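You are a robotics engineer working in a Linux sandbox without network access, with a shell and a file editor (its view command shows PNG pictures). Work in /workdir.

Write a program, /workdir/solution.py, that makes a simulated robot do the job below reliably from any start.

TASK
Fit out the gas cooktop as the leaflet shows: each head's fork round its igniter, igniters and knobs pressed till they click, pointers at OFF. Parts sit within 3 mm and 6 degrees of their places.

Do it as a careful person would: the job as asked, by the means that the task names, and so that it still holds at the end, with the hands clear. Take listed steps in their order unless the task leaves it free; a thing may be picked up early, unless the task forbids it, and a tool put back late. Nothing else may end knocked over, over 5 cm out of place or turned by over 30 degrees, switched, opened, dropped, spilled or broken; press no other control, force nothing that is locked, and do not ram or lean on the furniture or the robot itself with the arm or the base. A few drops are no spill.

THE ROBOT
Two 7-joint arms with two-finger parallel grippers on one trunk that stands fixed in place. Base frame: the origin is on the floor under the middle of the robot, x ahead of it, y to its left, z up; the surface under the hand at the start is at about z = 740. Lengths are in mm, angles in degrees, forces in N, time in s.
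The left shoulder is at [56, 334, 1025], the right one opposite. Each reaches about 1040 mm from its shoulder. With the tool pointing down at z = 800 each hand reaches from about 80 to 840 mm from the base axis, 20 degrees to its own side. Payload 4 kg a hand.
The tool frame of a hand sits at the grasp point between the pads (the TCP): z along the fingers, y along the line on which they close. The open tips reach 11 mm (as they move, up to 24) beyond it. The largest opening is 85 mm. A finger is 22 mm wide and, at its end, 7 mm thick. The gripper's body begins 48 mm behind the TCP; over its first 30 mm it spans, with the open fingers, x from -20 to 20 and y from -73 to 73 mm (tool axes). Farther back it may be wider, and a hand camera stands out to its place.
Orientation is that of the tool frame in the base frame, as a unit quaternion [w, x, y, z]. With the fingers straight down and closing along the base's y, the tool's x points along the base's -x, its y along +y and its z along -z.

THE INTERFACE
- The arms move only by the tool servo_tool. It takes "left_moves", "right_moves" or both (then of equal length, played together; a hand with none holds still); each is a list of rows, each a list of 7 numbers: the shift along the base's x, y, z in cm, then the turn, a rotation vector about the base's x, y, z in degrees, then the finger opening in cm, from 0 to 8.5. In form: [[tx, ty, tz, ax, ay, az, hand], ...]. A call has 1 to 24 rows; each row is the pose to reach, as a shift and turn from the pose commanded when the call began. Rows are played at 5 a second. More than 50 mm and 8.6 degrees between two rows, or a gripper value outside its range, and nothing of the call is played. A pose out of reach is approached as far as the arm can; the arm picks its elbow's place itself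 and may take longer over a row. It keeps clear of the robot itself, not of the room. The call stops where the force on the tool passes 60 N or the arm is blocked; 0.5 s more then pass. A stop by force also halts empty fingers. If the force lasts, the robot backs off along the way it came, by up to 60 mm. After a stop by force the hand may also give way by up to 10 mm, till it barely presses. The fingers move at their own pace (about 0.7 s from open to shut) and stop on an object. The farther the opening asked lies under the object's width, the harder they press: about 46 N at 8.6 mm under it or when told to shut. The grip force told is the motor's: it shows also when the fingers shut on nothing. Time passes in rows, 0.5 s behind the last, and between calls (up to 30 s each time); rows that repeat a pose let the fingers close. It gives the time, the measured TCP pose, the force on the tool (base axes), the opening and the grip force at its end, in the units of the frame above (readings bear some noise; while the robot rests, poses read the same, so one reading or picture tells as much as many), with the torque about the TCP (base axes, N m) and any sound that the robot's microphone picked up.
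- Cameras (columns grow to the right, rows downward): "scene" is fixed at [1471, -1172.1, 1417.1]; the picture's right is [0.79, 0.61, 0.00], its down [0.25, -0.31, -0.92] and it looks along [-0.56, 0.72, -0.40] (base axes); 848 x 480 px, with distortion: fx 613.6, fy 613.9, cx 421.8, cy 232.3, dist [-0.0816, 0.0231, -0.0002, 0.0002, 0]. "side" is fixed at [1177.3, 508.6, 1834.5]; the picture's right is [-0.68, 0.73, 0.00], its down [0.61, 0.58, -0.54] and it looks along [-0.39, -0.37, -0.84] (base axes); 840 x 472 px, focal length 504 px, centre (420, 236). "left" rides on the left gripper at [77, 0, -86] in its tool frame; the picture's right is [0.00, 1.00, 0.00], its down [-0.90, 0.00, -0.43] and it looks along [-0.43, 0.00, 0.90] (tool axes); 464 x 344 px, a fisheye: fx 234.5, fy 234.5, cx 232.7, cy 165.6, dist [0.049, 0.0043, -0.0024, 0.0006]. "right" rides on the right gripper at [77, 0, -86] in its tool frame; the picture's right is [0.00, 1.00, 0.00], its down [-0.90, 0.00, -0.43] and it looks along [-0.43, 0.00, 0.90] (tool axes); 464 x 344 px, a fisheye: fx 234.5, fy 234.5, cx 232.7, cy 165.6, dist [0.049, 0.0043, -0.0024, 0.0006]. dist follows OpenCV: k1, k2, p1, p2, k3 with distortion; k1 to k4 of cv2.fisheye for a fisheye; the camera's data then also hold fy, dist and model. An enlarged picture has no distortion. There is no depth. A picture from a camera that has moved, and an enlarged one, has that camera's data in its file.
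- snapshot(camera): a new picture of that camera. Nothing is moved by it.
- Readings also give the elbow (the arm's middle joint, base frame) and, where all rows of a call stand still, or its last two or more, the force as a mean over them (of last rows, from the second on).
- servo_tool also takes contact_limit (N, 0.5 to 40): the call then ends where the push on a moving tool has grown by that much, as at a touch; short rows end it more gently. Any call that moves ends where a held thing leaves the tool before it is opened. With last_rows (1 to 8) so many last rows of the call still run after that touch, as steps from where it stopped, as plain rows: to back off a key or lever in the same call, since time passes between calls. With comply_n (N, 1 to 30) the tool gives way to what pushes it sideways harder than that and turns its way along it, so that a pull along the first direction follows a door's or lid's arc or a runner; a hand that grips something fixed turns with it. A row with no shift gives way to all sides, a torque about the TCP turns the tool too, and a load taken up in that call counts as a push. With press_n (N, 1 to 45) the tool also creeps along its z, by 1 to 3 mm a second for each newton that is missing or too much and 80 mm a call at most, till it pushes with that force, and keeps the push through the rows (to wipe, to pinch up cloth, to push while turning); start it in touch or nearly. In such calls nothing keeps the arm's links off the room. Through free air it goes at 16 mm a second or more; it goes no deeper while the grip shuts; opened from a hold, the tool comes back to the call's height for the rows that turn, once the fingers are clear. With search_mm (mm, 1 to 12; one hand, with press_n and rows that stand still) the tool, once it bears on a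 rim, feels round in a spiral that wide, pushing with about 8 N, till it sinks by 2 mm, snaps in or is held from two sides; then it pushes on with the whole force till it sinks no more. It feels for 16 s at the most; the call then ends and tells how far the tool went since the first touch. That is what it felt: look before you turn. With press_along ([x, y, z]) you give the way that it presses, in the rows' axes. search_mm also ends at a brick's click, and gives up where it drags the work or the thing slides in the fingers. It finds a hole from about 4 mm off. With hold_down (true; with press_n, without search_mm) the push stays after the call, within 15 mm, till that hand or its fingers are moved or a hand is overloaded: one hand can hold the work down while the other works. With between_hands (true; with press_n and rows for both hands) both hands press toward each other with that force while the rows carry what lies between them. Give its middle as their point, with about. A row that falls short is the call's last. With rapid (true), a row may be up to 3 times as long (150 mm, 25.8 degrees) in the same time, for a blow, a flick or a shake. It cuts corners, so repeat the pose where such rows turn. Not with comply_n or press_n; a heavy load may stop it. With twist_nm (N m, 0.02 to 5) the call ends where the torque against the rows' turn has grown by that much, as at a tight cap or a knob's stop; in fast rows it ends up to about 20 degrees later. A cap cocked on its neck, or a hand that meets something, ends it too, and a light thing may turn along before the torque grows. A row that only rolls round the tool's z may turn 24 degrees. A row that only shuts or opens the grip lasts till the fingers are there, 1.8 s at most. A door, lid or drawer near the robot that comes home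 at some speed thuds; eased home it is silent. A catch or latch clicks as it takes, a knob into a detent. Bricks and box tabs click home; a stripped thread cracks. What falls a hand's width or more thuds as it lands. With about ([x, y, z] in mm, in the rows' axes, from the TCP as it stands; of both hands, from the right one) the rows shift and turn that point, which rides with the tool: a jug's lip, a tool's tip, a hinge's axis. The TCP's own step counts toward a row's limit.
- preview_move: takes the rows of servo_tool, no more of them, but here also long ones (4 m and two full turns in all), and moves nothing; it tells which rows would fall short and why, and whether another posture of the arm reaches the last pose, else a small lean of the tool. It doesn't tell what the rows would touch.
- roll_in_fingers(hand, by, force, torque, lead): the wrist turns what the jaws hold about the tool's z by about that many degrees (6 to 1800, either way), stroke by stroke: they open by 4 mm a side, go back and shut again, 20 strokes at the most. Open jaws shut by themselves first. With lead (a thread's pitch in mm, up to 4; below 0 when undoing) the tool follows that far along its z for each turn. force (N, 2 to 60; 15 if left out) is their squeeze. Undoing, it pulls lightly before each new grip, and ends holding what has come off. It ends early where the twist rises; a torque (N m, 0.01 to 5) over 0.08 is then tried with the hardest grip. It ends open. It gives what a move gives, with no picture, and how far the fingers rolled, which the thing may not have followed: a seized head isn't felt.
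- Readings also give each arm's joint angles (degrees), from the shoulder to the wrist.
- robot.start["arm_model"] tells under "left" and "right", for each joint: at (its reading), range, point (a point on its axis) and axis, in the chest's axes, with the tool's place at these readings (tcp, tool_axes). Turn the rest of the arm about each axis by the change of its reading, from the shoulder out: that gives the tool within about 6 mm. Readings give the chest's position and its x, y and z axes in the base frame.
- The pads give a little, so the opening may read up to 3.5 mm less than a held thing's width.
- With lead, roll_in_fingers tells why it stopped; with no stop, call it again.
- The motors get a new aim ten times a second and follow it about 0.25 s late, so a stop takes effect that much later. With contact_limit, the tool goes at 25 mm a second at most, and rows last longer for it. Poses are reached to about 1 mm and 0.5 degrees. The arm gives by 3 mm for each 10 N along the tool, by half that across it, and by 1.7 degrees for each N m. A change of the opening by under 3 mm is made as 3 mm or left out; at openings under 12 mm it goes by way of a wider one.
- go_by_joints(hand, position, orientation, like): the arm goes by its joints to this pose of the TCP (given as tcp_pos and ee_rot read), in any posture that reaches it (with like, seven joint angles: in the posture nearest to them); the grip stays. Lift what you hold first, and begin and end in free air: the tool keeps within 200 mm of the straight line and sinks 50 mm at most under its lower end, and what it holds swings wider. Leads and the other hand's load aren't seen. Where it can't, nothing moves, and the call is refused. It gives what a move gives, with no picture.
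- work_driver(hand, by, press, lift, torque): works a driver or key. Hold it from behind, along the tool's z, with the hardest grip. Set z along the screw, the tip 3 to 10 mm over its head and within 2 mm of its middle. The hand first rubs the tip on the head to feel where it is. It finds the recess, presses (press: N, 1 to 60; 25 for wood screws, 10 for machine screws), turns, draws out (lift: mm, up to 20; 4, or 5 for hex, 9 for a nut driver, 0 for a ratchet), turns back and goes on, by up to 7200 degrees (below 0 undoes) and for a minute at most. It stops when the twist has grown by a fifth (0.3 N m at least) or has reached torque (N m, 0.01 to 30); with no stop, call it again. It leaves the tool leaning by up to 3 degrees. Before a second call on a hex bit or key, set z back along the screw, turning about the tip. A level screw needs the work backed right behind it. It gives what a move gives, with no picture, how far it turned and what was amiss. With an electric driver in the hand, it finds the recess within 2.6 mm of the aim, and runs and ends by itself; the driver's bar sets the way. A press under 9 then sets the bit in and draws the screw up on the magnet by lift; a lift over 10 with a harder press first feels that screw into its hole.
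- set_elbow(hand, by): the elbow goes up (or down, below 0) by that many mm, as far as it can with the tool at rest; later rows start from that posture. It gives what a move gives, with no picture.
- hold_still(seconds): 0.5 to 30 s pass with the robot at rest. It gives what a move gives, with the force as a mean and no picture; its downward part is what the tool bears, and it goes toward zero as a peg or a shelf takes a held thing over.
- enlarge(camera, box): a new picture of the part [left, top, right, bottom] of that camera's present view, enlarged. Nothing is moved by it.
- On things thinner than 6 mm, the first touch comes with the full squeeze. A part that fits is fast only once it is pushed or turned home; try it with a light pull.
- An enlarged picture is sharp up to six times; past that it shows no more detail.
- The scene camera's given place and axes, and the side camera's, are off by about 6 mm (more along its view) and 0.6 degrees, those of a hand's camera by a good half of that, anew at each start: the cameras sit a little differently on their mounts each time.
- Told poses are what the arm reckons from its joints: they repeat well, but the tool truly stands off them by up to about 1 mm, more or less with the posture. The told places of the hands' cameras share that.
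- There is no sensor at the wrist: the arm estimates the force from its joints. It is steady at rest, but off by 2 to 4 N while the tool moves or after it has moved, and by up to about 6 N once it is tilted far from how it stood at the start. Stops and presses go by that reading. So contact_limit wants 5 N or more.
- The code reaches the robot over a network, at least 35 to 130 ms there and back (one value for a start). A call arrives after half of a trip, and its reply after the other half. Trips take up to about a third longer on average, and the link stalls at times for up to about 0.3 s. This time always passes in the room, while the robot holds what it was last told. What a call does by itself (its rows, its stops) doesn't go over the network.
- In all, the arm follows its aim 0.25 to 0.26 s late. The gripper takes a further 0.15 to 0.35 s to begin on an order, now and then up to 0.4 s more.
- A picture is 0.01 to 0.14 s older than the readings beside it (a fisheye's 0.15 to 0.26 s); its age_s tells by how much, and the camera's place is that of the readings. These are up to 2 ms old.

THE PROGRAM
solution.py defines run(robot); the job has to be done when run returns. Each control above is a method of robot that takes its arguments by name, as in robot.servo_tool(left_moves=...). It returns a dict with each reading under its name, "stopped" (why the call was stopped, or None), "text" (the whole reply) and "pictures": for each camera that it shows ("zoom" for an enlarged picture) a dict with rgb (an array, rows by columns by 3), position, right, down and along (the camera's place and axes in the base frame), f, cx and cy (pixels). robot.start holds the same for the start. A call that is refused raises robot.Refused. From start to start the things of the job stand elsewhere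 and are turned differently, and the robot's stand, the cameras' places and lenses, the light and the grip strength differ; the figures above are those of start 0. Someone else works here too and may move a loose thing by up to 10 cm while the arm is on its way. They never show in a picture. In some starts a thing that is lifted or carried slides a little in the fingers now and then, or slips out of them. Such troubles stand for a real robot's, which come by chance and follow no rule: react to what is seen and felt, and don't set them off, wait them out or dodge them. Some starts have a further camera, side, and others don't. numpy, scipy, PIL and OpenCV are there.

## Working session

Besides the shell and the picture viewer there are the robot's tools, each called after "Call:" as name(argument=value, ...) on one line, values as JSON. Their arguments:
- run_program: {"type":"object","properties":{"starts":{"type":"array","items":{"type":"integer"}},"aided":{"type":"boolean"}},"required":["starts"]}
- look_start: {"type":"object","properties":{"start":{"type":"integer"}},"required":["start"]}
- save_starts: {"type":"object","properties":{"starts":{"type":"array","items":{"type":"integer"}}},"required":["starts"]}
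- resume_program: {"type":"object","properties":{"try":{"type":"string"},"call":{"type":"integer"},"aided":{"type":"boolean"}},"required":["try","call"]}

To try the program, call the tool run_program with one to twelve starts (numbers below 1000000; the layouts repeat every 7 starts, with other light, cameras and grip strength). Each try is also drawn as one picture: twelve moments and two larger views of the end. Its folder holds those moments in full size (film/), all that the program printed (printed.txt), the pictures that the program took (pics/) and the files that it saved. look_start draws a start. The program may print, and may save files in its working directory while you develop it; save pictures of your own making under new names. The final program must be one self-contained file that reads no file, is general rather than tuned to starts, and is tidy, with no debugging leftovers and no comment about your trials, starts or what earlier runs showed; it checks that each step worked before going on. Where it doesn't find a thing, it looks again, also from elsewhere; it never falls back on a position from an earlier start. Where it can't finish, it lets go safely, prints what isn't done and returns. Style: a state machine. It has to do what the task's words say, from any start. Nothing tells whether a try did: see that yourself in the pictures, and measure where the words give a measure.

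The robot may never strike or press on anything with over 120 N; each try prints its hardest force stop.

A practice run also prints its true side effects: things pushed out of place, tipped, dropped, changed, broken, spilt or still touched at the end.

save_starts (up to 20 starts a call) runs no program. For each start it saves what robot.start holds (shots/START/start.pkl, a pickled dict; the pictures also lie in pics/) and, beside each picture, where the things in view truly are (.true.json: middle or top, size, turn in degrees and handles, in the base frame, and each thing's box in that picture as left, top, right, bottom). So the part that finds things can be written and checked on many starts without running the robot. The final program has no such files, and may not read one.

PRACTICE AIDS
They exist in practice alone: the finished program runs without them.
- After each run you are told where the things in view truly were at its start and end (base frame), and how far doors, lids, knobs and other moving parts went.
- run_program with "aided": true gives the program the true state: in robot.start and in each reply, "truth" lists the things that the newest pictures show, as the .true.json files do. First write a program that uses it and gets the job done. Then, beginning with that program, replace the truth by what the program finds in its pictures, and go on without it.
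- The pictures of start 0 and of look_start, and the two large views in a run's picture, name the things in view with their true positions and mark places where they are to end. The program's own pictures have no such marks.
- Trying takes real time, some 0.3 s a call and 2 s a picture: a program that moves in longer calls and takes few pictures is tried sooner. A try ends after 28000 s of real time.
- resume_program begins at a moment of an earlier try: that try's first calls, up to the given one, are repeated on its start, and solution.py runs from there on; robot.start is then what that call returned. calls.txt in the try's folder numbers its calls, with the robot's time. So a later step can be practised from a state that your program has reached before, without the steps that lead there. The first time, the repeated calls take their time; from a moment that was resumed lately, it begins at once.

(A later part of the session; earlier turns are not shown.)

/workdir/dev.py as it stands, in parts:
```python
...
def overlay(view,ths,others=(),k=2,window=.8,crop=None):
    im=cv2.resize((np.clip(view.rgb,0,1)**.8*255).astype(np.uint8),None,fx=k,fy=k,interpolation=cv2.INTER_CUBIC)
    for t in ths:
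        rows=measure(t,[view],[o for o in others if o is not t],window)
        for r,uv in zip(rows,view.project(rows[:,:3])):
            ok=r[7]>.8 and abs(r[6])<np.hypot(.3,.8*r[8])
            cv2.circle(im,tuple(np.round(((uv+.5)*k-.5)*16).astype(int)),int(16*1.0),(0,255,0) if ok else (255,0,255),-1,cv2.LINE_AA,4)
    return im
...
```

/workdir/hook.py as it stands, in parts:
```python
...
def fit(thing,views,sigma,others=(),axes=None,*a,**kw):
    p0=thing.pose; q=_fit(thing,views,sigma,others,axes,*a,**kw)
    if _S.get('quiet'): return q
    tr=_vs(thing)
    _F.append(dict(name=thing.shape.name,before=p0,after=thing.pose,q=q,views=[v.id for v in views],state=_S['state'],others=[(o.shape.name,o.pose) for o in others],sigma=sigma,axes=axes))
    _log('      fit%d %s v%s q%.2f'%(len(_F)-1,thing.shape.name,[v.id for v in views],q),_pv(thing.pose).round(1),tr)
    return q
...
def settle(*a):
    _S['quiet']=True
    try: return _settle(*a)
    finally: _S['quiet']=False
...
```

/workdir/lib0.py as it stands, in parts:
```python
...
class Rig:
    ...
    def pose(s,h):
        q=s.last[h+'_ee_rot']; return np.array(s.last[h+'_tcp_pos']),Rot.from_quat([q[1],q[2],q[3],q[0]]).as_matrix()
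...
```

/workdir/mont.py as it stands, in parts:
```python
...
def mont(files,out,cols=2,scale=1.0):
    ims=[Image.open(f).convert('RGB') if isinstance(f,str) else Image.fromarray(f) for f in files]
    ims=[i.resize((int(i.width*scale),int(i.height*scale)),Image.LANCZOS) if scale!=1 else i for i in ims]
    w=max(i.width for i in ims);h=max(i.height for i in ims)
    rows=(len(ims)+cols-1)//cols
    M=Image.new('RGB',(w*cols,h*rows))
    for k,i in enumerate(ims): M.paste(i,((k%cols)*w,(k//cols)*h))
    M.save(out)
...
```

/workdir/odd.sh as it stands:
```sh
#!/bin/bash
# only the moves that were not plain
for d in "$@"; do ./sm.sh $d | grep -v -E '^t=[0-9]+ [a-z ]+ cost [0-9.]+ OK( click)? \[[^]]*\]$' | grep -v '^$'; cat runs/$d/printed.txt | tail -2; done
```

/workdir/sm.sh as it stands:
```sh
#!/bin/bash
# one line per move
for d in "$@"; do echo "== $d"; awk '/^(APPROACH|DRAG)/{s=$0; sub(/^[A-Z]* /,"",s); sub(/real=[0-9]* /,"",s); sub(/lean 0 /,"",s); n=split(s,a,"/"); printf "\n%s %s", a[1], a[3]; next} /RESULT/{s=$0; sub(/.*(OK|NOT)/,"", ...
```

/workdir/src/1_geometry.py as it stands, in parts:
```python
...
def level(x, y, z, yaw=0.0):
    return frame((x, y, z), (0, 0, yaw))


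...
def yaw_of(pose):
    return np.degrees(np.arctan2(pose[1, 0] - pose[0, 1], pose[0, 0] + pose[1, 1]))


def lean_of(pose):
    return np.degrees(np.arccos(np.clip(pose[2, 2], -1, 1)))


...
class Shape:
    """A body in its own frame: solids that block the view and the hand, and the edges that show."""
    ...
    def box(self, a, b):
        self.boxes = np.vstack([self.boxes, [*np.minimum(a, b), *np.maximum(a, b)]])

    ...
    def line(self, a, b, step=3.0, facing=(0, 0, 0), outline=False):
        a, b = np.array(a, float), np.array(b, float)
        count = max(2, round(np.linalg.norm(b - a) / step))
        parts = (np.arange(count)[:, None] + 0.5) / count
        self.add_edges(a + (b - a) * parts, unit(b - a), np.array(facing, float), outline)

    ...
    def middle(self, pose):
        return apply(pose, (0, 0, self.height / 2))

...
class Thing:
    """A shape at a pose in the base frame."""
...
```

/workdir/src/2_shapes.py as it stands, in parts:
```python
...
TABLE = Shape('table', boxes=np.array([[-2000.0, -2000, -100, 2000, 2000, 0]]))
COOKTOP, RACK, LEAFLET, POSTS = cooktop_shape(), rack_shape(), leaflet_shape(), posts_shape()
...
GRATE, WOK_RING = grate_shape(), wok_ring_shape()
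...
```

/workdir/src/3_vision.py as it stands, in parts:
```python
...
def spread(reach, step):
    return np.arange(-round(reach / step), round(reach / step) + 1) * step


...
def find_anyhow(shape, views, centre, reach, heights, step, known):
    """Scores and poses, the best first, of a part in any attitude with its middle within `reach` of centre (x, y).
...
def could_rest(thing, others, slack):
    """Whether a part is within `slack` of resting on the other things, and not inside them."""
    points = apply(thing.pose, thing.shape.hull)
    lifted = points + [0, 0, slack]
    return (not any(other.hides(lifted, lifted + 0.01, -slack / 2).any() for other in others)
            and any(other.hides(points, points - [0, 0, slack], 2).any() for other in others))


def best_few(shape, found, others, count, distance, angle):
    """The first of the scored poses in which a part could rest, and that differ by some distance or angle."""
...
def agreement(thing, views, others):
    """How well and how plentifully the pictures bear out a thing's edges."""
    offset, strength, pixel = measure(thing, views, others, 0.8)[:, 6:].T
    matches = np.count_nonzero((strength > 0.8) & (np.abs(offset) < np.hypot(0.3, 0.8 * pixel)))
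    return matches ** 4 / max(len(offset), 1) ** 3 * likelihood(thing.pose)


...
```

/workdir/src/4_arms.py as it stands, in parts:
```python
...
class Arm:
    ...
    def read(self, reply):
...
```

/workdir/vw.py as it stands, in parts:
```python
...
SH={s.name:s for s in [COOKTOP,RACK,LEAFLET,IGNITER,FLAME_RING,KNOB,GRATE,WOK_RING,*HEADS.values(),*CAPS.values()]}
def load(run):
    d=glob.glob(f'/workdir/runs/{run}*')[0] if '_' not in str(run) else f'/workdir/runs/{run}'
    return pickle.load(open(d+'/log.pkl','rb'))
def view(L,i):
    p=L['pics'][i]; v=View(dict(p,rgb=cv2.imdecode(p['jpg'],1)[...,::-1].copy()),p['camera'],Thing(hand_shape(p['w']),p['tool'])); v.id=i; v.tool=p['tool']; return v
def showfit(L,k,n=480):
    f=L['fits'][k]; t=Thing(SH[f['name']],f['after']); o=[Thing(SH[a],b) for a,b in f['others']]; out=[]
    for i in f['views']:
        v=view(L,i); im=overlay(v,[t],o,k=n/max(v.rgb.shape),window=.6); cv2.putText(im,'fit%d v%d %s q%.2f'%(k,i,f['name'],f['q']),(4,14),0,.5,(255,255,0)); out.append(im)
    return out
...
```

```bash
cd /workdir && ./odd.sh $(ls runs | grep ^019) | cut -c1-230
```

```text
== 019_start33
t=69 medium igniter left cost 0.0 DROP heldF PUT_BACK FORGET(igniter) insp- insp- insp- insp- hunt insp- insp- hunt insp- insp- hunt FORGET(medium) insp- insp- hunt insp- insp- hunt insp- insp- hunt insp- insp- hunt insp- insp- hu
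t=654 medium igniter left cost 0.0 DROP heldF PUT_BACK FORGET(igniter) insp+ hunt hunt
t=705 relay left lean 89 cost 4.4 OK [ 0. 0.7 -0.5 -0. 0. ]
t=775 large igniter left cost 0.0 DROP heldF PUT_BACK FORGET(igniter) insp- insp+ hunt hunt
t=831 relay left lean 90 cost 8.3 OK [ 0.2 -0.4 0.9 0.3 0. ]
t=872 medium igniter right cost 0.0 OK click [-0.2 -0.4 0.3 0.2 0. ] GIVEUP
t=911 large head right cost 1.2 DROP heldF PUT_BACK FORGET(large) insp+ hunt hunt
t=972 large head right lean 12 cost 0.8 OK [-0.3 0.3 0.7 -0.4 0. ]
t=1084 flame ring left cost 2.1 PUT_BACK FORGET(flame) insp+ hunt hunt
t=1180 medium cap left cost 1.0 DROP heldF PUT_BACK FORGET(medium) insp+ hunt hunt
t=1235 medium cap left lean 1 cost 1.0 OK [ 0.1 -0.4 0.5 -0.3 0. ]
t=1329 small knob left cost 3.0 NOT [-0.1 0. 1.1 0. 0. ] PUSH OK click [ 0.1 0.1 0.2 -2.9 0. ]
t=1411 large knob right cost 1.3 NOT [-0. 0.6 1. -0. 0. ] PUSH OK click [ 0.2 0.1 -0.2 -1.4 0. ]
t=1608 small grate left cost 0.8 DROP heldF PUT_BACK FORGET(grate) insp+ hunt hunt
REPORT t=1763 real=2622
The cooktop is fitted out.
== 019_start35
t=70 medium igniter left cost 0.0 DROP heldF PUT_BACK FORGET(igniter) insp- insp- insp- insp+
t=181 relay right lean 85 cost 22.2 PUT_BACK FORGET(igniter) insp+
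t=244 relay right lean 90 cost 4.2 OK [ 1.5 -0.7 -0.3 -0.1 0.3]
t=289 relay right lean 90 cost 6.0 OK [-0.2 -0.5 1.4 -0.2 0. ]
t=414 small igniter left cost 0.0 DROP heldF PUT_BACK FORGET(igniter) insp+
t=464 relay left lean 88 cost 4.7 FORGET(igniter) insp+
t=519 relay left lean 90 cost 4.8 FORGET(igniter) insp- insp- insp+
t=592 relay left lean 90 cost 4.8 FORGET(igniter) insp- insp+
t=657 relay left lean 89 cost 4.8 FORGET(igniter) insp+
t=710 relay left lean 89 cost 4.8 FORGET(igniter) insp- insp+
t=769 relay left lean 89 cost 4.8 FORGET(igniter) insp+
t=818 relay left lean 87 cost 4.7 FORGET(igniter) insp+
t=864 relay left lean 90 cost 4.8 FORGET(igniter) insp- insp+
t=922 relay left lean 88 cost 4.7 FORGET(igniter) insp- insp+
t=978 relay left lean 89 cost 4.8 FORGET(igniter) insp- insp+
t=1036 relay left lean 89 cost 4.8 FORGET(igniter) insp- insp+ GIVEUP
t=1094 medium head right cost 0.4 DROP heldF PUT_BACK FORGET(medium) insp+
t=1171 relay left lean 38 cost 0.5 OK [-0.4 -0.1 -0.9 0.5 0. ]
t=1258 large head right cost 1.2 PUT_BACK FORGET(large) insp+
t=1366 small head right cost 1.6 DROP heldF PUT_BACK FORGET(small) insp+
t=1438 small head left lean 11 cost 5.9 OK [-0.1 -0.6 -0.6 -0.8 0. ]
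t=1487 flame ring left cost 1.5 DROP heldF PUT_BACK FORGET(flame) insp+
t=1542 drag [20. 35. 0.] left lean 1 cost 0.0 FORGET(flame) insp+
t=1603 drag [20. 35. 0.] left lean 1 cost 0.0 FORGET(flame) insp+
t=1663 drag [20. 35. 0.] left cost 0.2 FORGET(flame) insp+
t=1728 drag [20. 35. 0.] left cost 0.2 FORGET(flame) insp+
t=1799 drag [20. 35. 0.] left lean 1 cost 0.5 FORGET(flame) insp+
t=1862 drag [20. 35. 0.] left cost 0.5 FORGET(flame) insp+
t=1924 drag [20. 35. 0.] left cost 1.1 FORGET(flame) insp+
t=1990 drag [20. 35. 0.] left lean 1 cost 1.7 FORGET(flame) insp+
t=2062 drag [20. 35. 0.] left cost 2.7 FORGET(flame) insp+
t=2140 drag [20. 35. 0.] left lean 1 cost 2.8 FORGET(flame) insp+
t=2214 drag [20. 35. 0.] left cost 3.0 FORGET(flame) insp+ GIVEUP
t=2343 small knob left cost 1.9 DROP heldF PUT_BACK FORGET(knob) insp+
t=2392 small knob left lean 1 cost 1.9 NOT [-0. 0.4 0.4 -0.5 0. ] PUSH OK click [-0. -0. -0.8 -0.2 0. ]
t=2451 medium knob left cost 4.9 DROP heldF PUT_BACK FORGET(knob) insp+
t=2514 relay right lean 175 cost 6.4 OK [ 0. -0.2 -1.2 0.2 1.6]
t=2567 relay right lean 90 cost 6.5 FORGET(knob) insp+
t=2651 large knob right cost 1.0 NOT [-0.1 0.4 0.3 0.3 0. ] PUSH OK click [-0. -0.1 -0.7 -0.5 0. ]
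t=2715 medium knob left cost 5.5 DROP heldF PUT_BACK FORGET(knob) insp+
t=2797 medium knob right cost 1.3 NOT [-0.2 0.2 0.9 -0.5 0. ] PUSH OK click [-0.2 -0.1 -0.2 1.1 0. ]
t=2860 large grate right cost 0.3 DROP heldF PUT_BACK FORGET(grate) insp+
t=3035 wok ring left cost 0.1 DROP heldF PUT_BACK FORGET(wok) insp+
t=3103 wok ring left lean 1 cost 0.1 OK [ 0.4 0.2 -1. 0.1 0. ]
REPORT t=3150 real=4248
The cooktop is fitted out.
== 019_start36
t=71 medium igniter left cost 0.1 DROP heldF PUT_BACK FORGET(igniter) insp+
t=172 large igniter left cost 0.1 DROP heldF PUT_BACK FORGET(igniter) insp- insp- insp- insp- hunt insp- insp- hunt insp- insp- hunt insp- insp- hunt insp- insp- hunt insp- insp- hunt insp- insp- hunt insp- insp- hunt insp- insp- 
t=730 small igniter left cost 0.0 DROP heldF PUT_BACK FORGET(igniter) insp- insp- insp+ hunt hunt
t=813 relay left lean 90 cost 10.9 OK [ 0.3 -0.4 -0.7 -0.2 0. ]
t=854 large igniter right cost 0.0 OK click [-0.3 0.4 -0. -0. 0. ] GIVEUP
t=922 medium head right cost 0.2 DROP heldF PUT_BACK FORGET(medium) insp+ hunt hunt
t=989 drag [ -0. -40. 0.] right lean 105 cost 0.0 FORGET(medium) insp+ hunt hunt
t=1084 relay left lean 104 cost 5.9 FORGET(medium) insp- insp- insp- insp- hunt insp- insp- hunt insp- insp- hunt insp- insp- hunt insp- insp- hunt insp- insp- hunt insp- insp- hunt insp- insp- hunt insp- insp- hunt hunt
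t=1975 small head right cost 2.1 PUT_BACK FORGET(small) insp+ hunt hunt
t=2067 small head right cost 1.7 OK [ 0.2 0.1 -0.4 0.4 0. ] GIVEUP
t=2206 small knob left cost 1.7 NOT [-0. 0.1 -0.1 0. 0. ] PUSH OK click [-0. -0.3 -1.5 1. 0. ]
t=2298 relay left cost 4.7 DROP heldF PUT_BACK FORGET(knob) insp+ hunt hunt
t=2351 relay left lean 2 cost 4.7 OK [-0.5 -0.1 1. 0.2 0. ]
t=2393 large knob right cost 0.4 NOT [-0.1 0.4 2.5 -0. 0. ] PUSH OK click [ 0. -0.2 1.3 0.7 0. ]
t=2453 large grate right cost 0.2 DROP heldF PUT_BACK FORGET(grate) insp+ hunt hunt
t=2513 medium grate right lean 16 cost 2.0 OK [ 0. 0.4 0.3 -0.1 0. ]
t=2623 wok ring left cost 0.1 DROP heldF PUT_BACK FORGET(wok) insp+ hunt hunt
t=2694 wok ring right lean 12 cost 0.9 OK [ 0.3 0.4 -1.2 0.1 0. ]
REPORT t=2734 real=4046
The cooktop is fitted out.
== 019_start37
t=73 medium igniter left cost 0.0 DROP heldF PUT_BACK FORGET(igniter) FORGET(igniter) insp- insp+ hunt insp- insp- insp- insp- hunt insp- insp- hunt insp- insp- hunt insp- insp- hunt insp- insp- hunt insp- insp- hunt insp- insp- h
t=657 small igniter left cost 0.0 DROP heldF PUT_BACK FORGET(igniter) insp- insp- insp- insp- hunt insp- insp- hunt insp- insp- hunt insp- insp- hunt insp- insp+ hunt hunt
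t=930 relay left lean 89 cost 4.7 OK [ 0.5 0.1 0.1 -0. 0. ]
t=969 medium igniter right cost 0.0 OK click [-0. -0. 1. -0.6 0. ] GIVEUP
t=1012 medium head right cost 0.1 DROP heldF PUT_BACK FORGET(medium) insp+ hunt hunt
t=1082 medium head right lean 12 cost 1.4 OK [ 0.1 -0.4 0.5 -0.5 0. ]
t=1163 small head right cost 2.2 DROP heldF PUT_BACK FORGET(small) insp+ hunt hunt
t=1220 small head right lean 1 cost 2.1 OK [-0.2 -0. -0.6 -0.3 0. ]
t=1265 flame ring left cost 1.4 DROP heldF PUT_BACK FORGET(flame) insp+ hunt hunt
t=1345 flame ring left lean 17 cost 2.5 OK [ 1.3 0.2 0.6 -0. 0. ]
t=1406 large cap right cost 2.5 DROP heldF PUT_BACK FORGET(large) insp+ hunt hunt
t=1469 relay right lean 67 cost 5.0 OK [-0.9 -0.2 -0.1 -0. 0.1]
t=1583 small knob left cost 2.7 DROP heldF PUT_BACK FORGET(knob) insp- insp- insp- insp- hunt insp- insp- hunt insp- insp- hunt insp- insp- hunt insp- insp- hunt insp+ hunt hunt
t=1971 small knob left cost 2.2 NOT [ 0.2 0.4 0.1 -0.1 0. ] PUSH OK click [ 0.5 -0.1 -1.1 -2.3 0. ]
t=2085 large knob right cost 0.4 NOT [-0.1 0.3 0.4 0.2 0. ] PUSH OK click [ 0.2 -0.2 -0.7 0.3 0. ] GIVEUP
t=2170 medium grate right cost 0.6 DROP heldF PUT_BACK FORGET(grate) insp+ hunt hunt
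t=2277 small grate left cost 0.6 heldF PUT_BACK FORGET(grate) insp+ hunt hunt
t=2361 small grate left cost 0.7 SLIP heldF PUT_BACK FORGET(grate) insp+ hunt hunt
REPORT t=2523 real=3785
The cooktop is fitted out.
== 019_start38
t=70 medium igniter left cost 0.0 DROP heldF PUT_BACK FORGET(igniter) insp+
t=124 relay left lean 90 cost 7.9 OK [ 0.7 0.2 -0.6 0.2 0. ]
t=246 small igniter left cost 0.0 DROP heldF PUT_BACK FORGET(igniter) insp- insp- insp- insp- hunt insp- insp- hunt insp- insp- hunt insp- insp- hunt insp- insp+ GIVEUP
t=547 large head right cost 0.2 DROP heldF PUT_BACK FORGET(large) insp+
t=633 relay left lean 54 cost 2.0 OK [ 0.3 -0.6 -1.6 -0.9 0. ]
t=754 small head right cost 2.1 DROP heldF PUT_BACK FORGET(small) insp+
t=811 relay left lean 1 cost 7.1 OK [-0.5 -0.6 -2.4 -0.5 0. ]
t=860 small head left cost 0.4 SLIP heldF PUT_BACK FORGET(small) insp+
t=915 relay left lean 2 cost 4.0 OK [ 0.5 -0.1 -1.7 -0.1 0. ]
t=982 flame ring left cost 1.8 DROP heldF PUT_BACK FORGET(flame) insp- insp- insp- insp- hunt insp- insp- hunt insp- insp- hunt insp- insp- hunt insp- insp- hunt insp- insp- hunt insp- insp- hunt FORGET(medium) insp- insp+ hunt in
t=1571 relay left lean 99 cost 3.9 FORGET(flame) insp- insp- insp- insp- hunt FORGET(medium) insp- insp- hunt insp+ hunt insp- insp- insp- insp- hunt insp+
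t=1931 relay left lean 167 cost 15.4 FORGET(flame) insp+
t=2066 medium cap left lean 4 cost 0.9 OK [-0.4 0.4 0.9 0. 0. ]
t=2127 small cap left cost 2.3 DROP heldF PUT_BACK FORGET(small) insp- insp- insp- insp- hunt insp+
t=2270 relay left lean 180 cost 12.7 FORGET(small) insp+
t=2347 small cap left lean 1 cost 2.8 OK [-0.1 0.4 0.2 0. 0. ]
t=2383 small knob left cost 3.2 FORGET(knob) insp+
t=2476 large knob right cost 0.8 NOT [-0.1 0.4 0.7 0.5 0. ] PUSH OK click [-0.2 -0. 0.1 0.5 0. ]
t=2526 small knob left cost 3.8 NOT [-0.2 0.1 1.8 -0.2 0. ] PUSH OK click [-0.2 0. 0.5 -0. 0. ]
t=2583 relay left cost 8.8 DROP heldF PUT_BACK FORGET(knob) insp+
t=2635 medium knob right cost 3.2 SLIP heldF PUT_BACK FORGET(knob) insp+
t=2698 medium knob right lean 1 cost 2.9 SLIP heldF PUT_BACK FORGET(knob) insp+
t=2758 medium knob right cost 2.9 NOT [ 0.1 0.1 1.5 -0.1 0. ] PUSH OK click [ 0. -0.1 0.3 -0.5 0. ]
t=2828 large grate right cost 0.4 DROP heldF PUT_BACK FORGET(grate) insp+
t=2935 medium grate right cost 0.5 DROP heldF PUT_BACK FORGET(grate) insp+
t=2999 medium grate right lean 9 cost 0.8 OK [-0.4 -0.3 -0.9 0.3 0. ]
REPORT t=3127 real=4505
The cooktop is fitted out.
== 019_start39
t=110 large igniter left cost 0.0 DROP heldF PUT_BACK FORGET(igniter) insp+
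t=209 small igniter left cost 0.0 DROP heldF PUT_BACK FORGET(igniter) insp+
t=274 relay left lean 89 cost 5.6 OK [ 0.5 1. 0. -0. 0.1]
t=347 large head right cost 0.2 DROP heldF PUT_BACK FORGET(large) insp+
t=519 flame ring left cost 2.2 DROP heldF PUT_BACK FORGET(flame) insp+
t=590 flame ring left lean 18 cost 2.8 OK [ 0.7 -0.5 1.8 -0.3 0. ]
t=626 medium cap left cost 0.9 SLIP PUT_BACK FORGET(medium) insp+
t=685 medium cap left lean 1 cost 1.0 OK [ 0.5 0.3 0.6 -0.4 0. ]
t=891 relay left cost 7.8 DROP heldF PUT_BACK FORGET(knob) insp+
t=954 medium knob right lean 1 cost 3.9 OK click [ 0. -0.1 -0.3 -0. 0. ]
t=995 large grate right cost 0.1 SLIP heldF PUT_BACK FORGET(grate) insp+
t=1097 medium grate right cost 0.4 DROP heldF PUT_BACK FORGET(grate) insp+
t=1161 small grate left lean 12 cost 1.1 OK [-0.2 -0.8 -0.1 0.1 0. ]
t=1217 medium grate left cost 0.3 DROP heldF PUT_BACK FORGET(grate) insp+
t=1320 wok ring left cost 0.3 DROP heldF PUT_BACK FORGET(wok) insp+
REPORT t=1425 real=2106
The cooktop is fitted out.
== 019_start40
t=253 small head right cost 2.8 DROP heldF PUT_BACK FORGET(small) insp+
t=315 small head right lean 1 cost 2.7 OK [ 0.4 -0.4 -0.4 -0.9 0. ]
t=425 large cap right cost 1.4 DROP heldF PUT_BACK FORGET(large) insp- insp+
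t=516 relay right lean 71 cost 3.7 OK [ 0.1 -0. -0.4 -0.2 0.1]
t=634 small knob left cost 2.9 DROP heldF PUT_BACK FORGET(knob) insp+
t=712 relay left lean 2 cost 5.6 SLIP heldF PUT_BACK FORGET(knob) insp+
t=782 medium knob right lean 1 cost 0.8 OK click [-0.1 0.3 -0.2 0.2 0. ]
t=832 small knob left cost 3.4 NOT [ 0.1 0.1 1.5 -0.3 0. ] PUSH OK click [ 0.4 0. 0.1 -0.5 0. ]
t=888 relay left cost 5.7 DROP heldF PUT_BACK FORGET(knob) insp+
t=940 relay left lean 89 cost 4.0
t=958 relay left lean 89 cost 3.9
t=964 relay left lean 89 cost 3.8 PUT_BACK FORGET(knob) insp+
t=1007 relay left lean 89 cost 5.9
t=1023 relay left lean 89 cost 5.7 PUT_BACK FORGET(knob) insp+
t=1065 relay left lean 89 cost 10.9
t=1083 relay left lean 89 cost 10.6 PUT_BACK FORGET(knob) insp+
t=1125 relay left lean 89 cost 11.6
t=1151 relay left lean 89 cost 11.8
t=1158 relay left lean 89 cost 11.7
t=1164 relay left lean 89 cost 11.8 GIVEUP
t=1170 large grate right cost 0.2 DROP heldF PUT_BACK FORGET(grate) insp+
t=1237 large grate right lean 16 cost 1.8 OK [-0.5 -0.7 -0.1 -0. 0. ]
t=1289 medium grate right cost 0.4 DROP heldF PUT_BACK FORGET(grate) insp+
t=1364 small grate left lean 11 cost 1.2 OK [-0.2 -0.5 -0.4 0.1 0. ]
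t=1416 medium grate left cost 0.2 DROP heldF PUT_BACK FORGET(grate) insp+
t=1478 medium grate left lean 16 cost 1.8 OK [-0. -0.5 -0.3 0.2 0. ]
t=1528 wok ring left cost 0.2 PUT_BACK FORGET(wok) insp+
REPORT t=1629 real=2393
The cooktop is fitted out.
```

```bash
cd /workdir && grep -H GIVEUP runs/019*/log.txt | cut -c1-260; grep -c ^DROP runs/019*/log.txt; grep -h -o -E "(hardest press[^']*|leant[^']*|(upper arm|forearm) on[^']*)" runs/019*/log.txt | sort | uniq -c | sort -rn | head
```

```text
runs/019_start33/log.txt:GIVEUP ['large igniter'] [('igniter', None, 1)]
runs/019_start35/log.txt:GIVEUP ['small igniter'] [('igniter', array([738., 224., 745.,   1.,  90.]), 12)]
runs/019_start35/log.txt:GIVEUP ['flame ring'] [('flame ring', array([686., 229., 739.,   0.,   0.]), 12)]
runs/019_start36/log.txt:GIVEUP ['small igniter'] [('igniter', None, 1)]
runs/019_start36/log.txt:GIVEUP ['medium head'] [('medium head', None, 3)]
runs/019_start37/log.txt:GIVEUP ['large igniter', 'small igniter'] [('igniter', array([666., 227., 745.,   8.,  86.]), 1), ('igniter', None, 0)]
runs/019_start37/log.txt:GIVEUP ['medium knob'] [('knob', array([ 891., -187.,  756.,   14.,   98.]), 1)]
runs/019_start38/log.txt:GIVEUP ['small igniter'] [('igniter', array([776., 325., 745.,  -2.,  89.]), 1)]
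runs/019_start40/log.txt:GIVEUP ['large knob'] [('knob', array([720., 226., 756., -24.,  89.]), 12)]
runs/019_start33/log.txt:6
runs/019_start35/log.txt:10
runs/019_start36/log.txt:7
runs/019_start37/log.txt:8
runs/019_start38/log.txt:9
runs/019_start39/log.txt:8
runs/019_start40/log.txt:7
    344 hardest press of base, trunk or arm so far: 79 N
      1 upper arm on something outside); the commanded pose is now the measured one [
      1 leant on something, up to 80 N
      1 leant on something, up to 46 N
      1 leant on something, up to 45 N
      1 hardest press of base, trunk or arm so far: 44 N
```

```bash
cd /workdir && for f in runs/019*/log.txt; do awk -v F=$f '/^[A-Z_]+ t=/{st=$1} /^APPROACH|^DRAG/{p=$0} /leant|upper arm on|forearm on/{print F, st, p; print substr($0,1,520)}' $f; done | tr -s ' '; grep -n -m1 "hardest press" runs/019*/log.txt | cut -c1-60
```

```text
runs/019_start36/log.txt HUNT APPROACH t=1084 real=1729 relay / medium head / left lean 104 cost 5.9
 #451 1171.6 l n20 [398.9 277.7 914.9] h-75 t35 err [ 0.3 -2. 2.5] 0.5 F [-0.7, 0.9, 1.0] w 85.1 0.0 q [-53. 24. -40. 125. -31. 41. 116.] el [ 154. 467. 1411.] ['the left upper arm leant on something, up to 45 N', 'hardest press of base, trunk or arm so far: 44 N']
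runs/019_start36/log.txt HUNT APPROACH t=1084 real=1729 relay / medium head / left lean 104 cost 5.9
 #452 1173.6 l n6 [400.6 283.2 909.8] h-75 t34 err [ 2. 3.5 72.4] 1.4 F [-0.9, 0.8, 0.1] w 85.1 0.1 q [-49. 23. -34. 125. -34. 41. 119.] el [ 159. 455. 1414.] stopped in row 2 (left hand): the arm was blocked (upper arm on something outside); the commanded pose is now the measured one ['the left upper arm leant on something, up to 80 N', 'hardest press of base, trunk or arm so far: 79 N', 'stops so far: 1']
runs/019_start37/log.txt HUNT APPROACH t=73 real=133 medium igniter / igniter / left lean 0 cost 0.0
 #72 103.2 l n14 [560.4 390.9 903.4] h-50 t35 err [-0.2 -0.9 0.4] 0.4 F [-0.2, -1.7, -0.1] w 85.1 0.1 q [-54. 38. -41. 104. -16. 35. 84.] el [ 206. 540. 1359.] ['the left upper arm leant on something, up to 46 N']
runs/019_start36/log.txt:520:   #451 1171.6 l n20  [398.9 27
```

```bash
cd /workdir && cat vw.py; grep -E "^DROP|FORGET|INSPECT|^APPROACH" runs/019_start33/log.txt | head -30 | cut -c1-170
```

```text
exec(open('/workdir/dev.py').read().replace('[1-3]','[1-6]'))
SH={s.name:s for s in [COOKTOP,RACK,LEAFLET,IGNITER,FLAME_RING,KNOB,GRATE,WOK_RING,*HEADS.values(),*CAPS.values()]}
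def load(run):
    d=glob.glob(f'/workdir/runs/{run}*')[0] if '_' not in str(run) else f'/workdir/runs/{run}'
    return pickle.load(open(d+'/log.pkl','rb'))
def view(L,i):
    p=L['pics'][i]; v=View(dict(p,rgb=cv2.imdecode(p['jpg'],1)[...,::-1].copy()),p['camera'],Thing(hand_shape(p['w']),p['tool'])); v.id=i; v.tool=p['tool']; return v
def showfit(L,k,n=480):
    f=L['fits'][k]; t=Thing(SH[f['name']],f['after']); o=[Thing(SH[a],b) for a,b in f['others']]; out=[]
    for i in f['views']:
        v=view(L,i); im=overlay(v,[t],o,k=n/max(v.rgb.shape),window=.6); cv2.putText(im,'fit%d v%d %s q%.2f'%(k,i,f['name'],f['q']),(4,14),0,.5,(255,255,0)); out.append(im)
    return out
if __name__=='__main__':
    L=load(sys.argv[1]); ims=[]
    for a in sys.argv[2:]:
        if a[0]=='v': im=(view(L,int(a[1:])).rgb*255).astype(np.uint8); cv2.putText(im,a,(4,14),0,.5,(255,255,0)); ims.append(im)
        else: ims+=showfit(L,int(a))
    mont(ims,'v/a.png',min(4,len(ims)))
APPROACH t=69 real=114 medium igniter / igniter / left lean 0 cost 0.0
DROP igniter from [740. 274. 794.  90.   1.]
   FORGET igniter [723. 262. 797.  89.   1.]
   INSPECT0 igniter [738. 275. 763.] v [50, 51, 52] False
   INSPECT1 igniter [738. 275. 763.] v [53, 54, 55] False
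   INSPECT2 igniter [678. 269. 754.] v [56, 57, 58] False
   INSPECT3 igniter [723. 263. 750.] v [59, 60, 61] False
   INSPECT4 igniter [740. 276. 763.] v [65, 66, 67] False
   INSPECT5 igniter [740. 276. 763.] v [68, 69, 70] False
   INSPECT6 igniter [738. 276. 763.] v [73, 74, 75] False
   INSPECT7 igniter [679. 270. 754.] v [76, 77, 78] False
   FORGET medium cap [611. 288. 741.  90.   0.]
   INSPECT8 igniter [871. 210. 781.] v [83, 84, 85] False
   INSPECT9 igniter [801. 278. 754.] v [86, 87, 88] False
   INSPECT10 igniter [801. 278. 754.] v [92, 93, 94] False
   INSPECT11 igniter [756. 282. 754.] v [95, 96, 97] False
   INSPECT12 igniter [602. 212. 781.] v [100, 101, 102] False
   INSPECT13 igniter [484. 199. 790.] v [103, 104, 105] False
   INSPECT14 igniter [484. 355. 763.] v [108, 109, 110] False
   INSPECT15 igniter [582. 295. 745.] v [111, 112, 113] False
   INSPECT16 igniter [782.  92. 790.] v [117, 118, 119] False
   INSPECT17 igniter [ 640. -115.  790.] v [120, 121, 122] False
   INSPECT18 igniter [730. 488. 754.] v [125, 126, 127] False
   INSPECT19 igniter [754. 524. 754.] v [128, 129, 130] False
   INSPECT20 medium cap [611. 288. 745.] v [133, 134, 135] True [610.9 288.2 739.7   0.2   0.3] | vs truth [-0.1 -0.7  0.2] yaw -0.8 tilt 0
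APPROACH t=654 real=1226 medium igniter / igniter / left lean 0 cost 0.0
DROP igniter from [691. 270. 798.  90.   1.]
   FORGET igniter [663. 243. 802.  87.   1.]
   INSPECT21 igniter [697. 313. 745.] v [141, 142, 143] True [695.6 329.1 745.1  -4.1  88.7] | vs truth [-42.7  37.7 -17.6] yaw 0.9 tilt 0
APPROACH t=705 real=1316 relay / igniter / left lean 89 cost 4.4
```

```bash
cd /workdir && cat > t34.py <<'E'
import sys
exec(open('vw.py').read().split("if __name__")[0])
def case(L,k):
    I=L['insp'][k]; return SH[I['name']],I['spot'],[view(L,i) for i in I['views']],[Thing(SH.get(a,TABLE),b) for a,b in I['things']],I
if __name__=='__main__':
    L=load(sys.argv[1]); ims=[]
    for k in map(int,sys.argv[2:]):
        shape,spot,views,others,I=case(L,k)
        found = find_anyhow(shape, views, spot[:2], 22, spot[2] + spread(24, 6), 2 if shape is GRATE else 0.8, others)
        print('top',[(round(float(s),2),shape.middle(p).round().tolist(),round(lean_of(p))) for s,p in found[:3]])
        T=[Thing(shape, pose) for _, pose in best_few(shape, found, others, 20, 3, 12)]
        R=[(settle(t,views,others),could_rest(t,others,4),agreement(t,views,others),t) for t in T]
        R.sort(key=lambda r:-r[2])
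        for q,c,a,t in R[:4]: print(k,'q%.2f'%q,c,'agr %.0f'%a,shape.middle(t.pose).round(1),'lean %.0f'%lean_of(t.pose))
        for v in views: ims.append(overlay(v,[R[0][3]] if R else [],others,k=400/max(v.rgb.shape),window=.6))
    mont(ims,'v/a.png',3)
E
python3 t34.py 019_start33 0 4
```

```text
top [(7.44, [740.0, 274.0, 763.0], 0), (7.16, [739.0, 276.0, 763.0], 10), (6.75, [741.0, 276.0, 763.0], 10)]
0 q0.95 False agr 164 [739.7 274.7 763.1] lean 0
0 q0.94 False agr 161 [739.7 274.7 763.1] lean 0
0 q0.72 False agr 70 [739.7 274.7 764. ] lean 180
0 q0.70 False agr 52 [739.7 276.1 763.2] lean 7
top [(7.28, [739.0, 275.0, 763.0], 0), (7.1, [738.0, 276.0, 763.0], 10), (7.0, [741.0, 276.0, 763.0], 10)]
4 q0.95 False agr 165 [739.6 274.5 763.7] lean 0
4 q0.95 False agr 164 [739.6 274.5 763.7] lean 0
4 q0.92 False agr 162 [739.6 274.5 763.6] lean 0
4 q0.94 False agr 158 [739.6 274.5 763.7] lean 0
```

View /workdir/v/a.png

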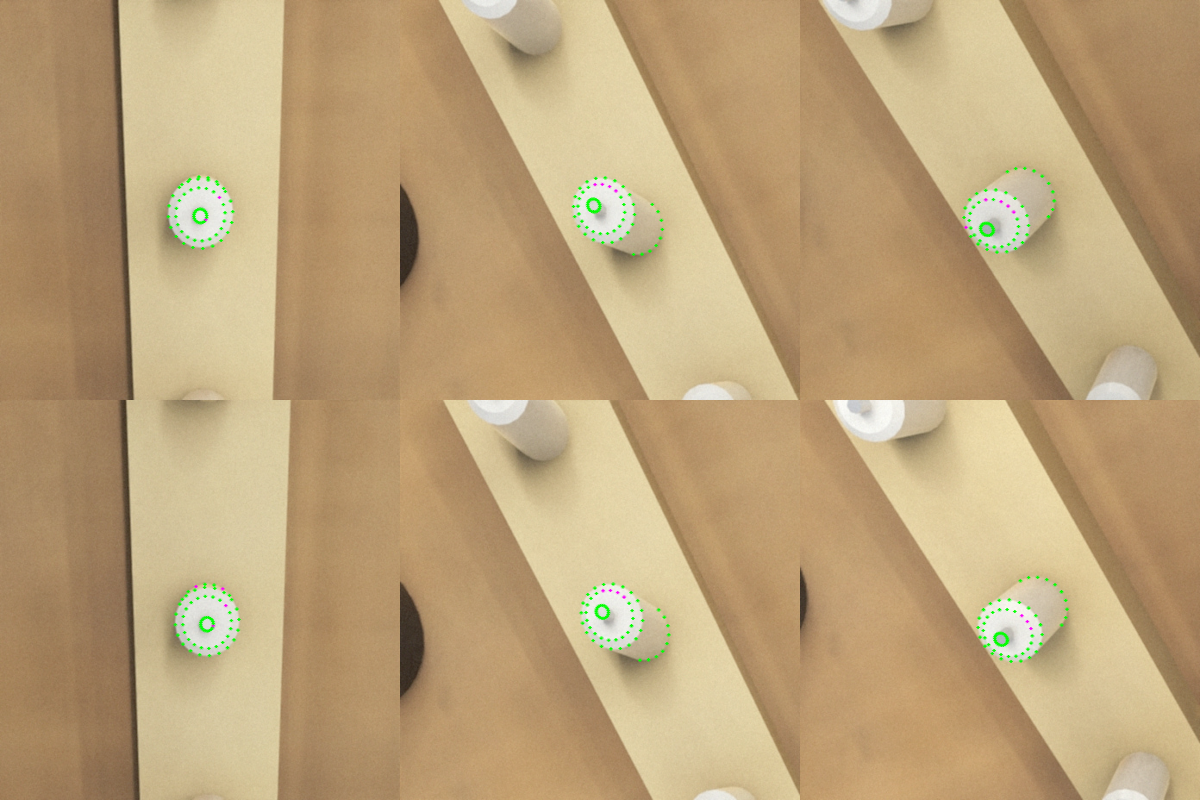

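```bash
cd /workdir && grep -h -E "fit[0-9]+ rack" runs/019*/log.txt | cut -c1-90; grep -h leaflet runs/019*/log.txt | cut -c1-100; python3 - <<'E'
import sys; sys.argv=['x']
from t34 import *
L=load('019_start33'); shape,spot,views,others,I=case(L,0)
for o in others:
    if o.shape.name in('rack','table','igniter'): print(o.shape.name,o.pose[:3,3].round(1),yaw_of(o.pose))
E
```

```text
      fit7 rack v[11] q1.00 [ 380.3 -319.9  740.3    1.6    0. ] 
      fit30 rack v[21] q0.71 [741.7 274.8 737.2   0.    0. ] 
      fit7 rack v[11] q0.36 [ 194.3 -390.7  739.5   90.     0. ] 
      fit31 rack v[22] q0.73 [742.3 274.6 737.1  -0.1   0. ] 
      fit32 rack v[23] q0.38 [197.9 392.8 739.6  90.1   0. ] 
      fit7 rack v[10] q0.37 [ 195.6 -391.4  739.6   90.     0. ] 
      fit8 rack v[11] q0.51 [ 721.2 -463.5  739.6   78.6    0. ] 
      fit36 rack v[27] q0.72 [741.  272.1 737.6  -0.1   0. ] 
      fit37 rack v[28] q0.27 [726.2 240.6 739.6  -0.1   0. ] 
      fit61 rack v[41] q0.28 [748.8 241.3 739.7  -0.1   0. ] 
      fit29 rack v[20] q0.79 [739.6 274.5 736.    0.1   0. ] 
      fit34 rack v[22] q0.72 [741.6 272.7 737.8   0.    0. ] 
      fit35 rack v[23] q0.36 [196.8 389.4 741.1  90.    0. ] 
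      fit7 rack v[11] q0.47 [ 193.6 -390.1  740.1   90.     0. ] 
      fit8 rack v[12] q0.30 [ 193.7 -345.   740.1   90.     0. ] 
      fit35 rack v[25] q0.72 [742.1 274.7 737.5  -0.    0. ] 
      fit36 rack v[26] q0.37 [195.7 392.5 740.   90.1   0. ] 
   leaflet [ 430.3  -122.15  740.3    92.17    0.  ] table 740.2948541839588
   leaflet [406.68 -71.3  739.89  88.36   0.  ] table 739.8906044107009
   leaflet [407.99   4.86 739.61  86.99   0.  ] table 739.615691368772
   leaflet [410.08 -27.23 739.64  87.28   0.  ] table 739.636991450345
   leaflet [396.39  -1.08 738.62  88.47   0.  ] table 738.6195423051864
   leaflet [417.21 -33.41 741.19  91.31   0.  ] table 741.1891223382703
   leaflet [ 430.23 -120.68  740.11   92.04    0.  ] table 740.1089112154116
table [  0.    0.  740.3] 0.0
rack [ 380.3 -319.9  740.3] 1.5666417506180859
igniter [696.  276.2 741.8] 89.99999997786969
igniter [787.5 276.2 741.3] 89.99999990135022
```

```bash
cd /workdir && python3 - <<'E'
import sys; sys.argv=['x']
from t34 import *
L=load('019_start33'); ims=[]
r=Thing(RACK,level(740,275,740))
for i in (55,58,87,93,96,142):
    v=view(L,i); im=overlay(v,[r],[],k=560/max(v.rgb.shape),window=.6); cv2.putText(im,str(i),(4,14),0,.5,(255,0,0)); ims.append(im)
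mont(ims,'v/a.png',3)
E
```

```text
(no output)
```

View /workdir/v/a.png

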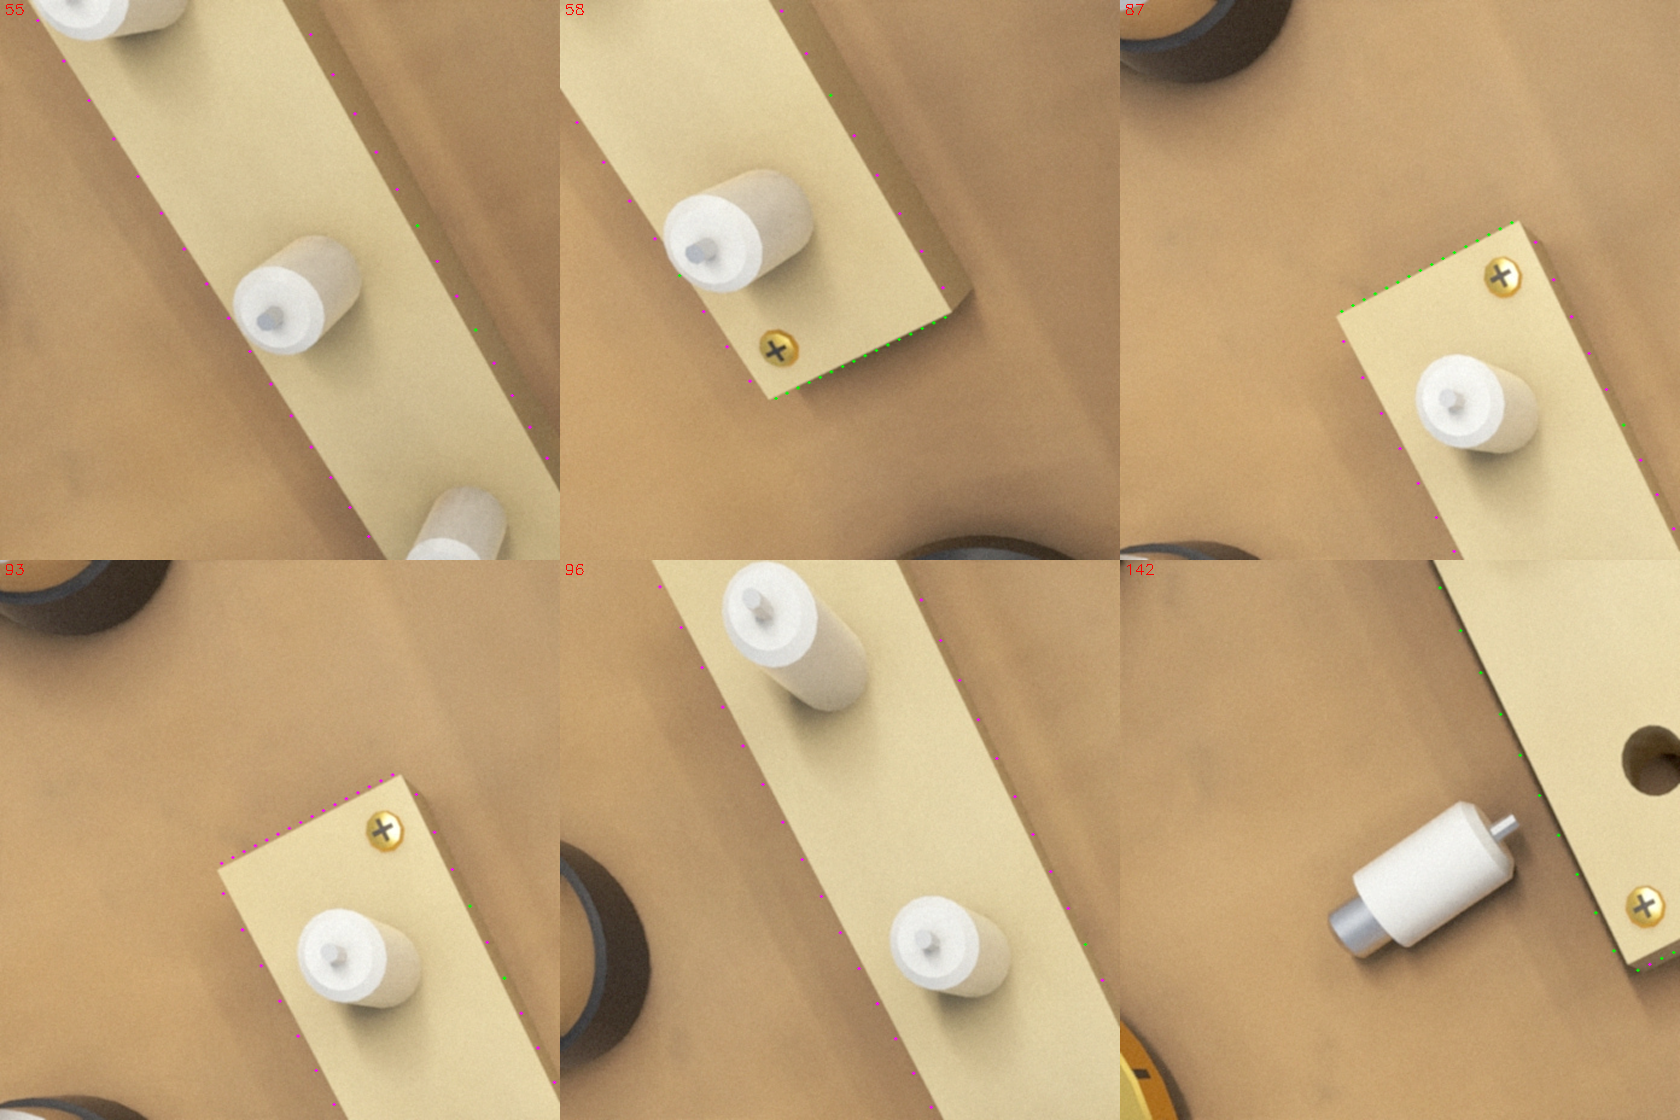

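```bash
cd /workdir && python3 - <<'E'
import sys; sys.argv=['x']
from t34 import *
L=load('019_start33'); V=[view(L,i) for i in (50,51,52,53,54,55,56,57,58,86,87,88,92,93,94,95,96,97,141,142,143)]
def mk(a,b,h):
    s=Shape('rack'); s.box((-a,-b,0),(a,b,h))
    for side in(-1,1):
        s.line((-a+1,side*b,h),(a-1,side*b,h),step=4); s.line((side*a,-b+1,h),(side*a,b-1,h),step=2)
    return s
R=[]
for a in (67,68,69):
  for b in (15.5,16,16.5):
    t=Thing(mk(a,b,14),level(740,275,740)); q=fit(t,V,(3,3,5,.01,.01,1),windows=(2,1.2,.8,.5)); R.append((q,a,b,t.pose[:3,3].round(2)))
for r in sorted(R,key=lambda r:-r[0])[:4]: print(r)
ims=showfit(L,7)+showfit(load('019_start35'),30)
mont(ims,'v/a.png',2)
E
```

```text
(np.float64(0.8871794871794871), 69, 16, array([738.93, 274.32, 740.63]))
(np.float64(0.8709677419354839), 68, 16, array([739.95, 274.33, 740.57]))
(np.float64(0.8393782383419689), 67, 16, array([740.93, 274.32, 740.65]))
(np.float64(0.5539661898569571), 68, 15.5, array([739.89, 274.79, 740.71]))Traceback (most recent call last):
  File "<stdin>", line 14, in <module>
  File "<string>", line 9, in showfit
KeyError: 'table'
```

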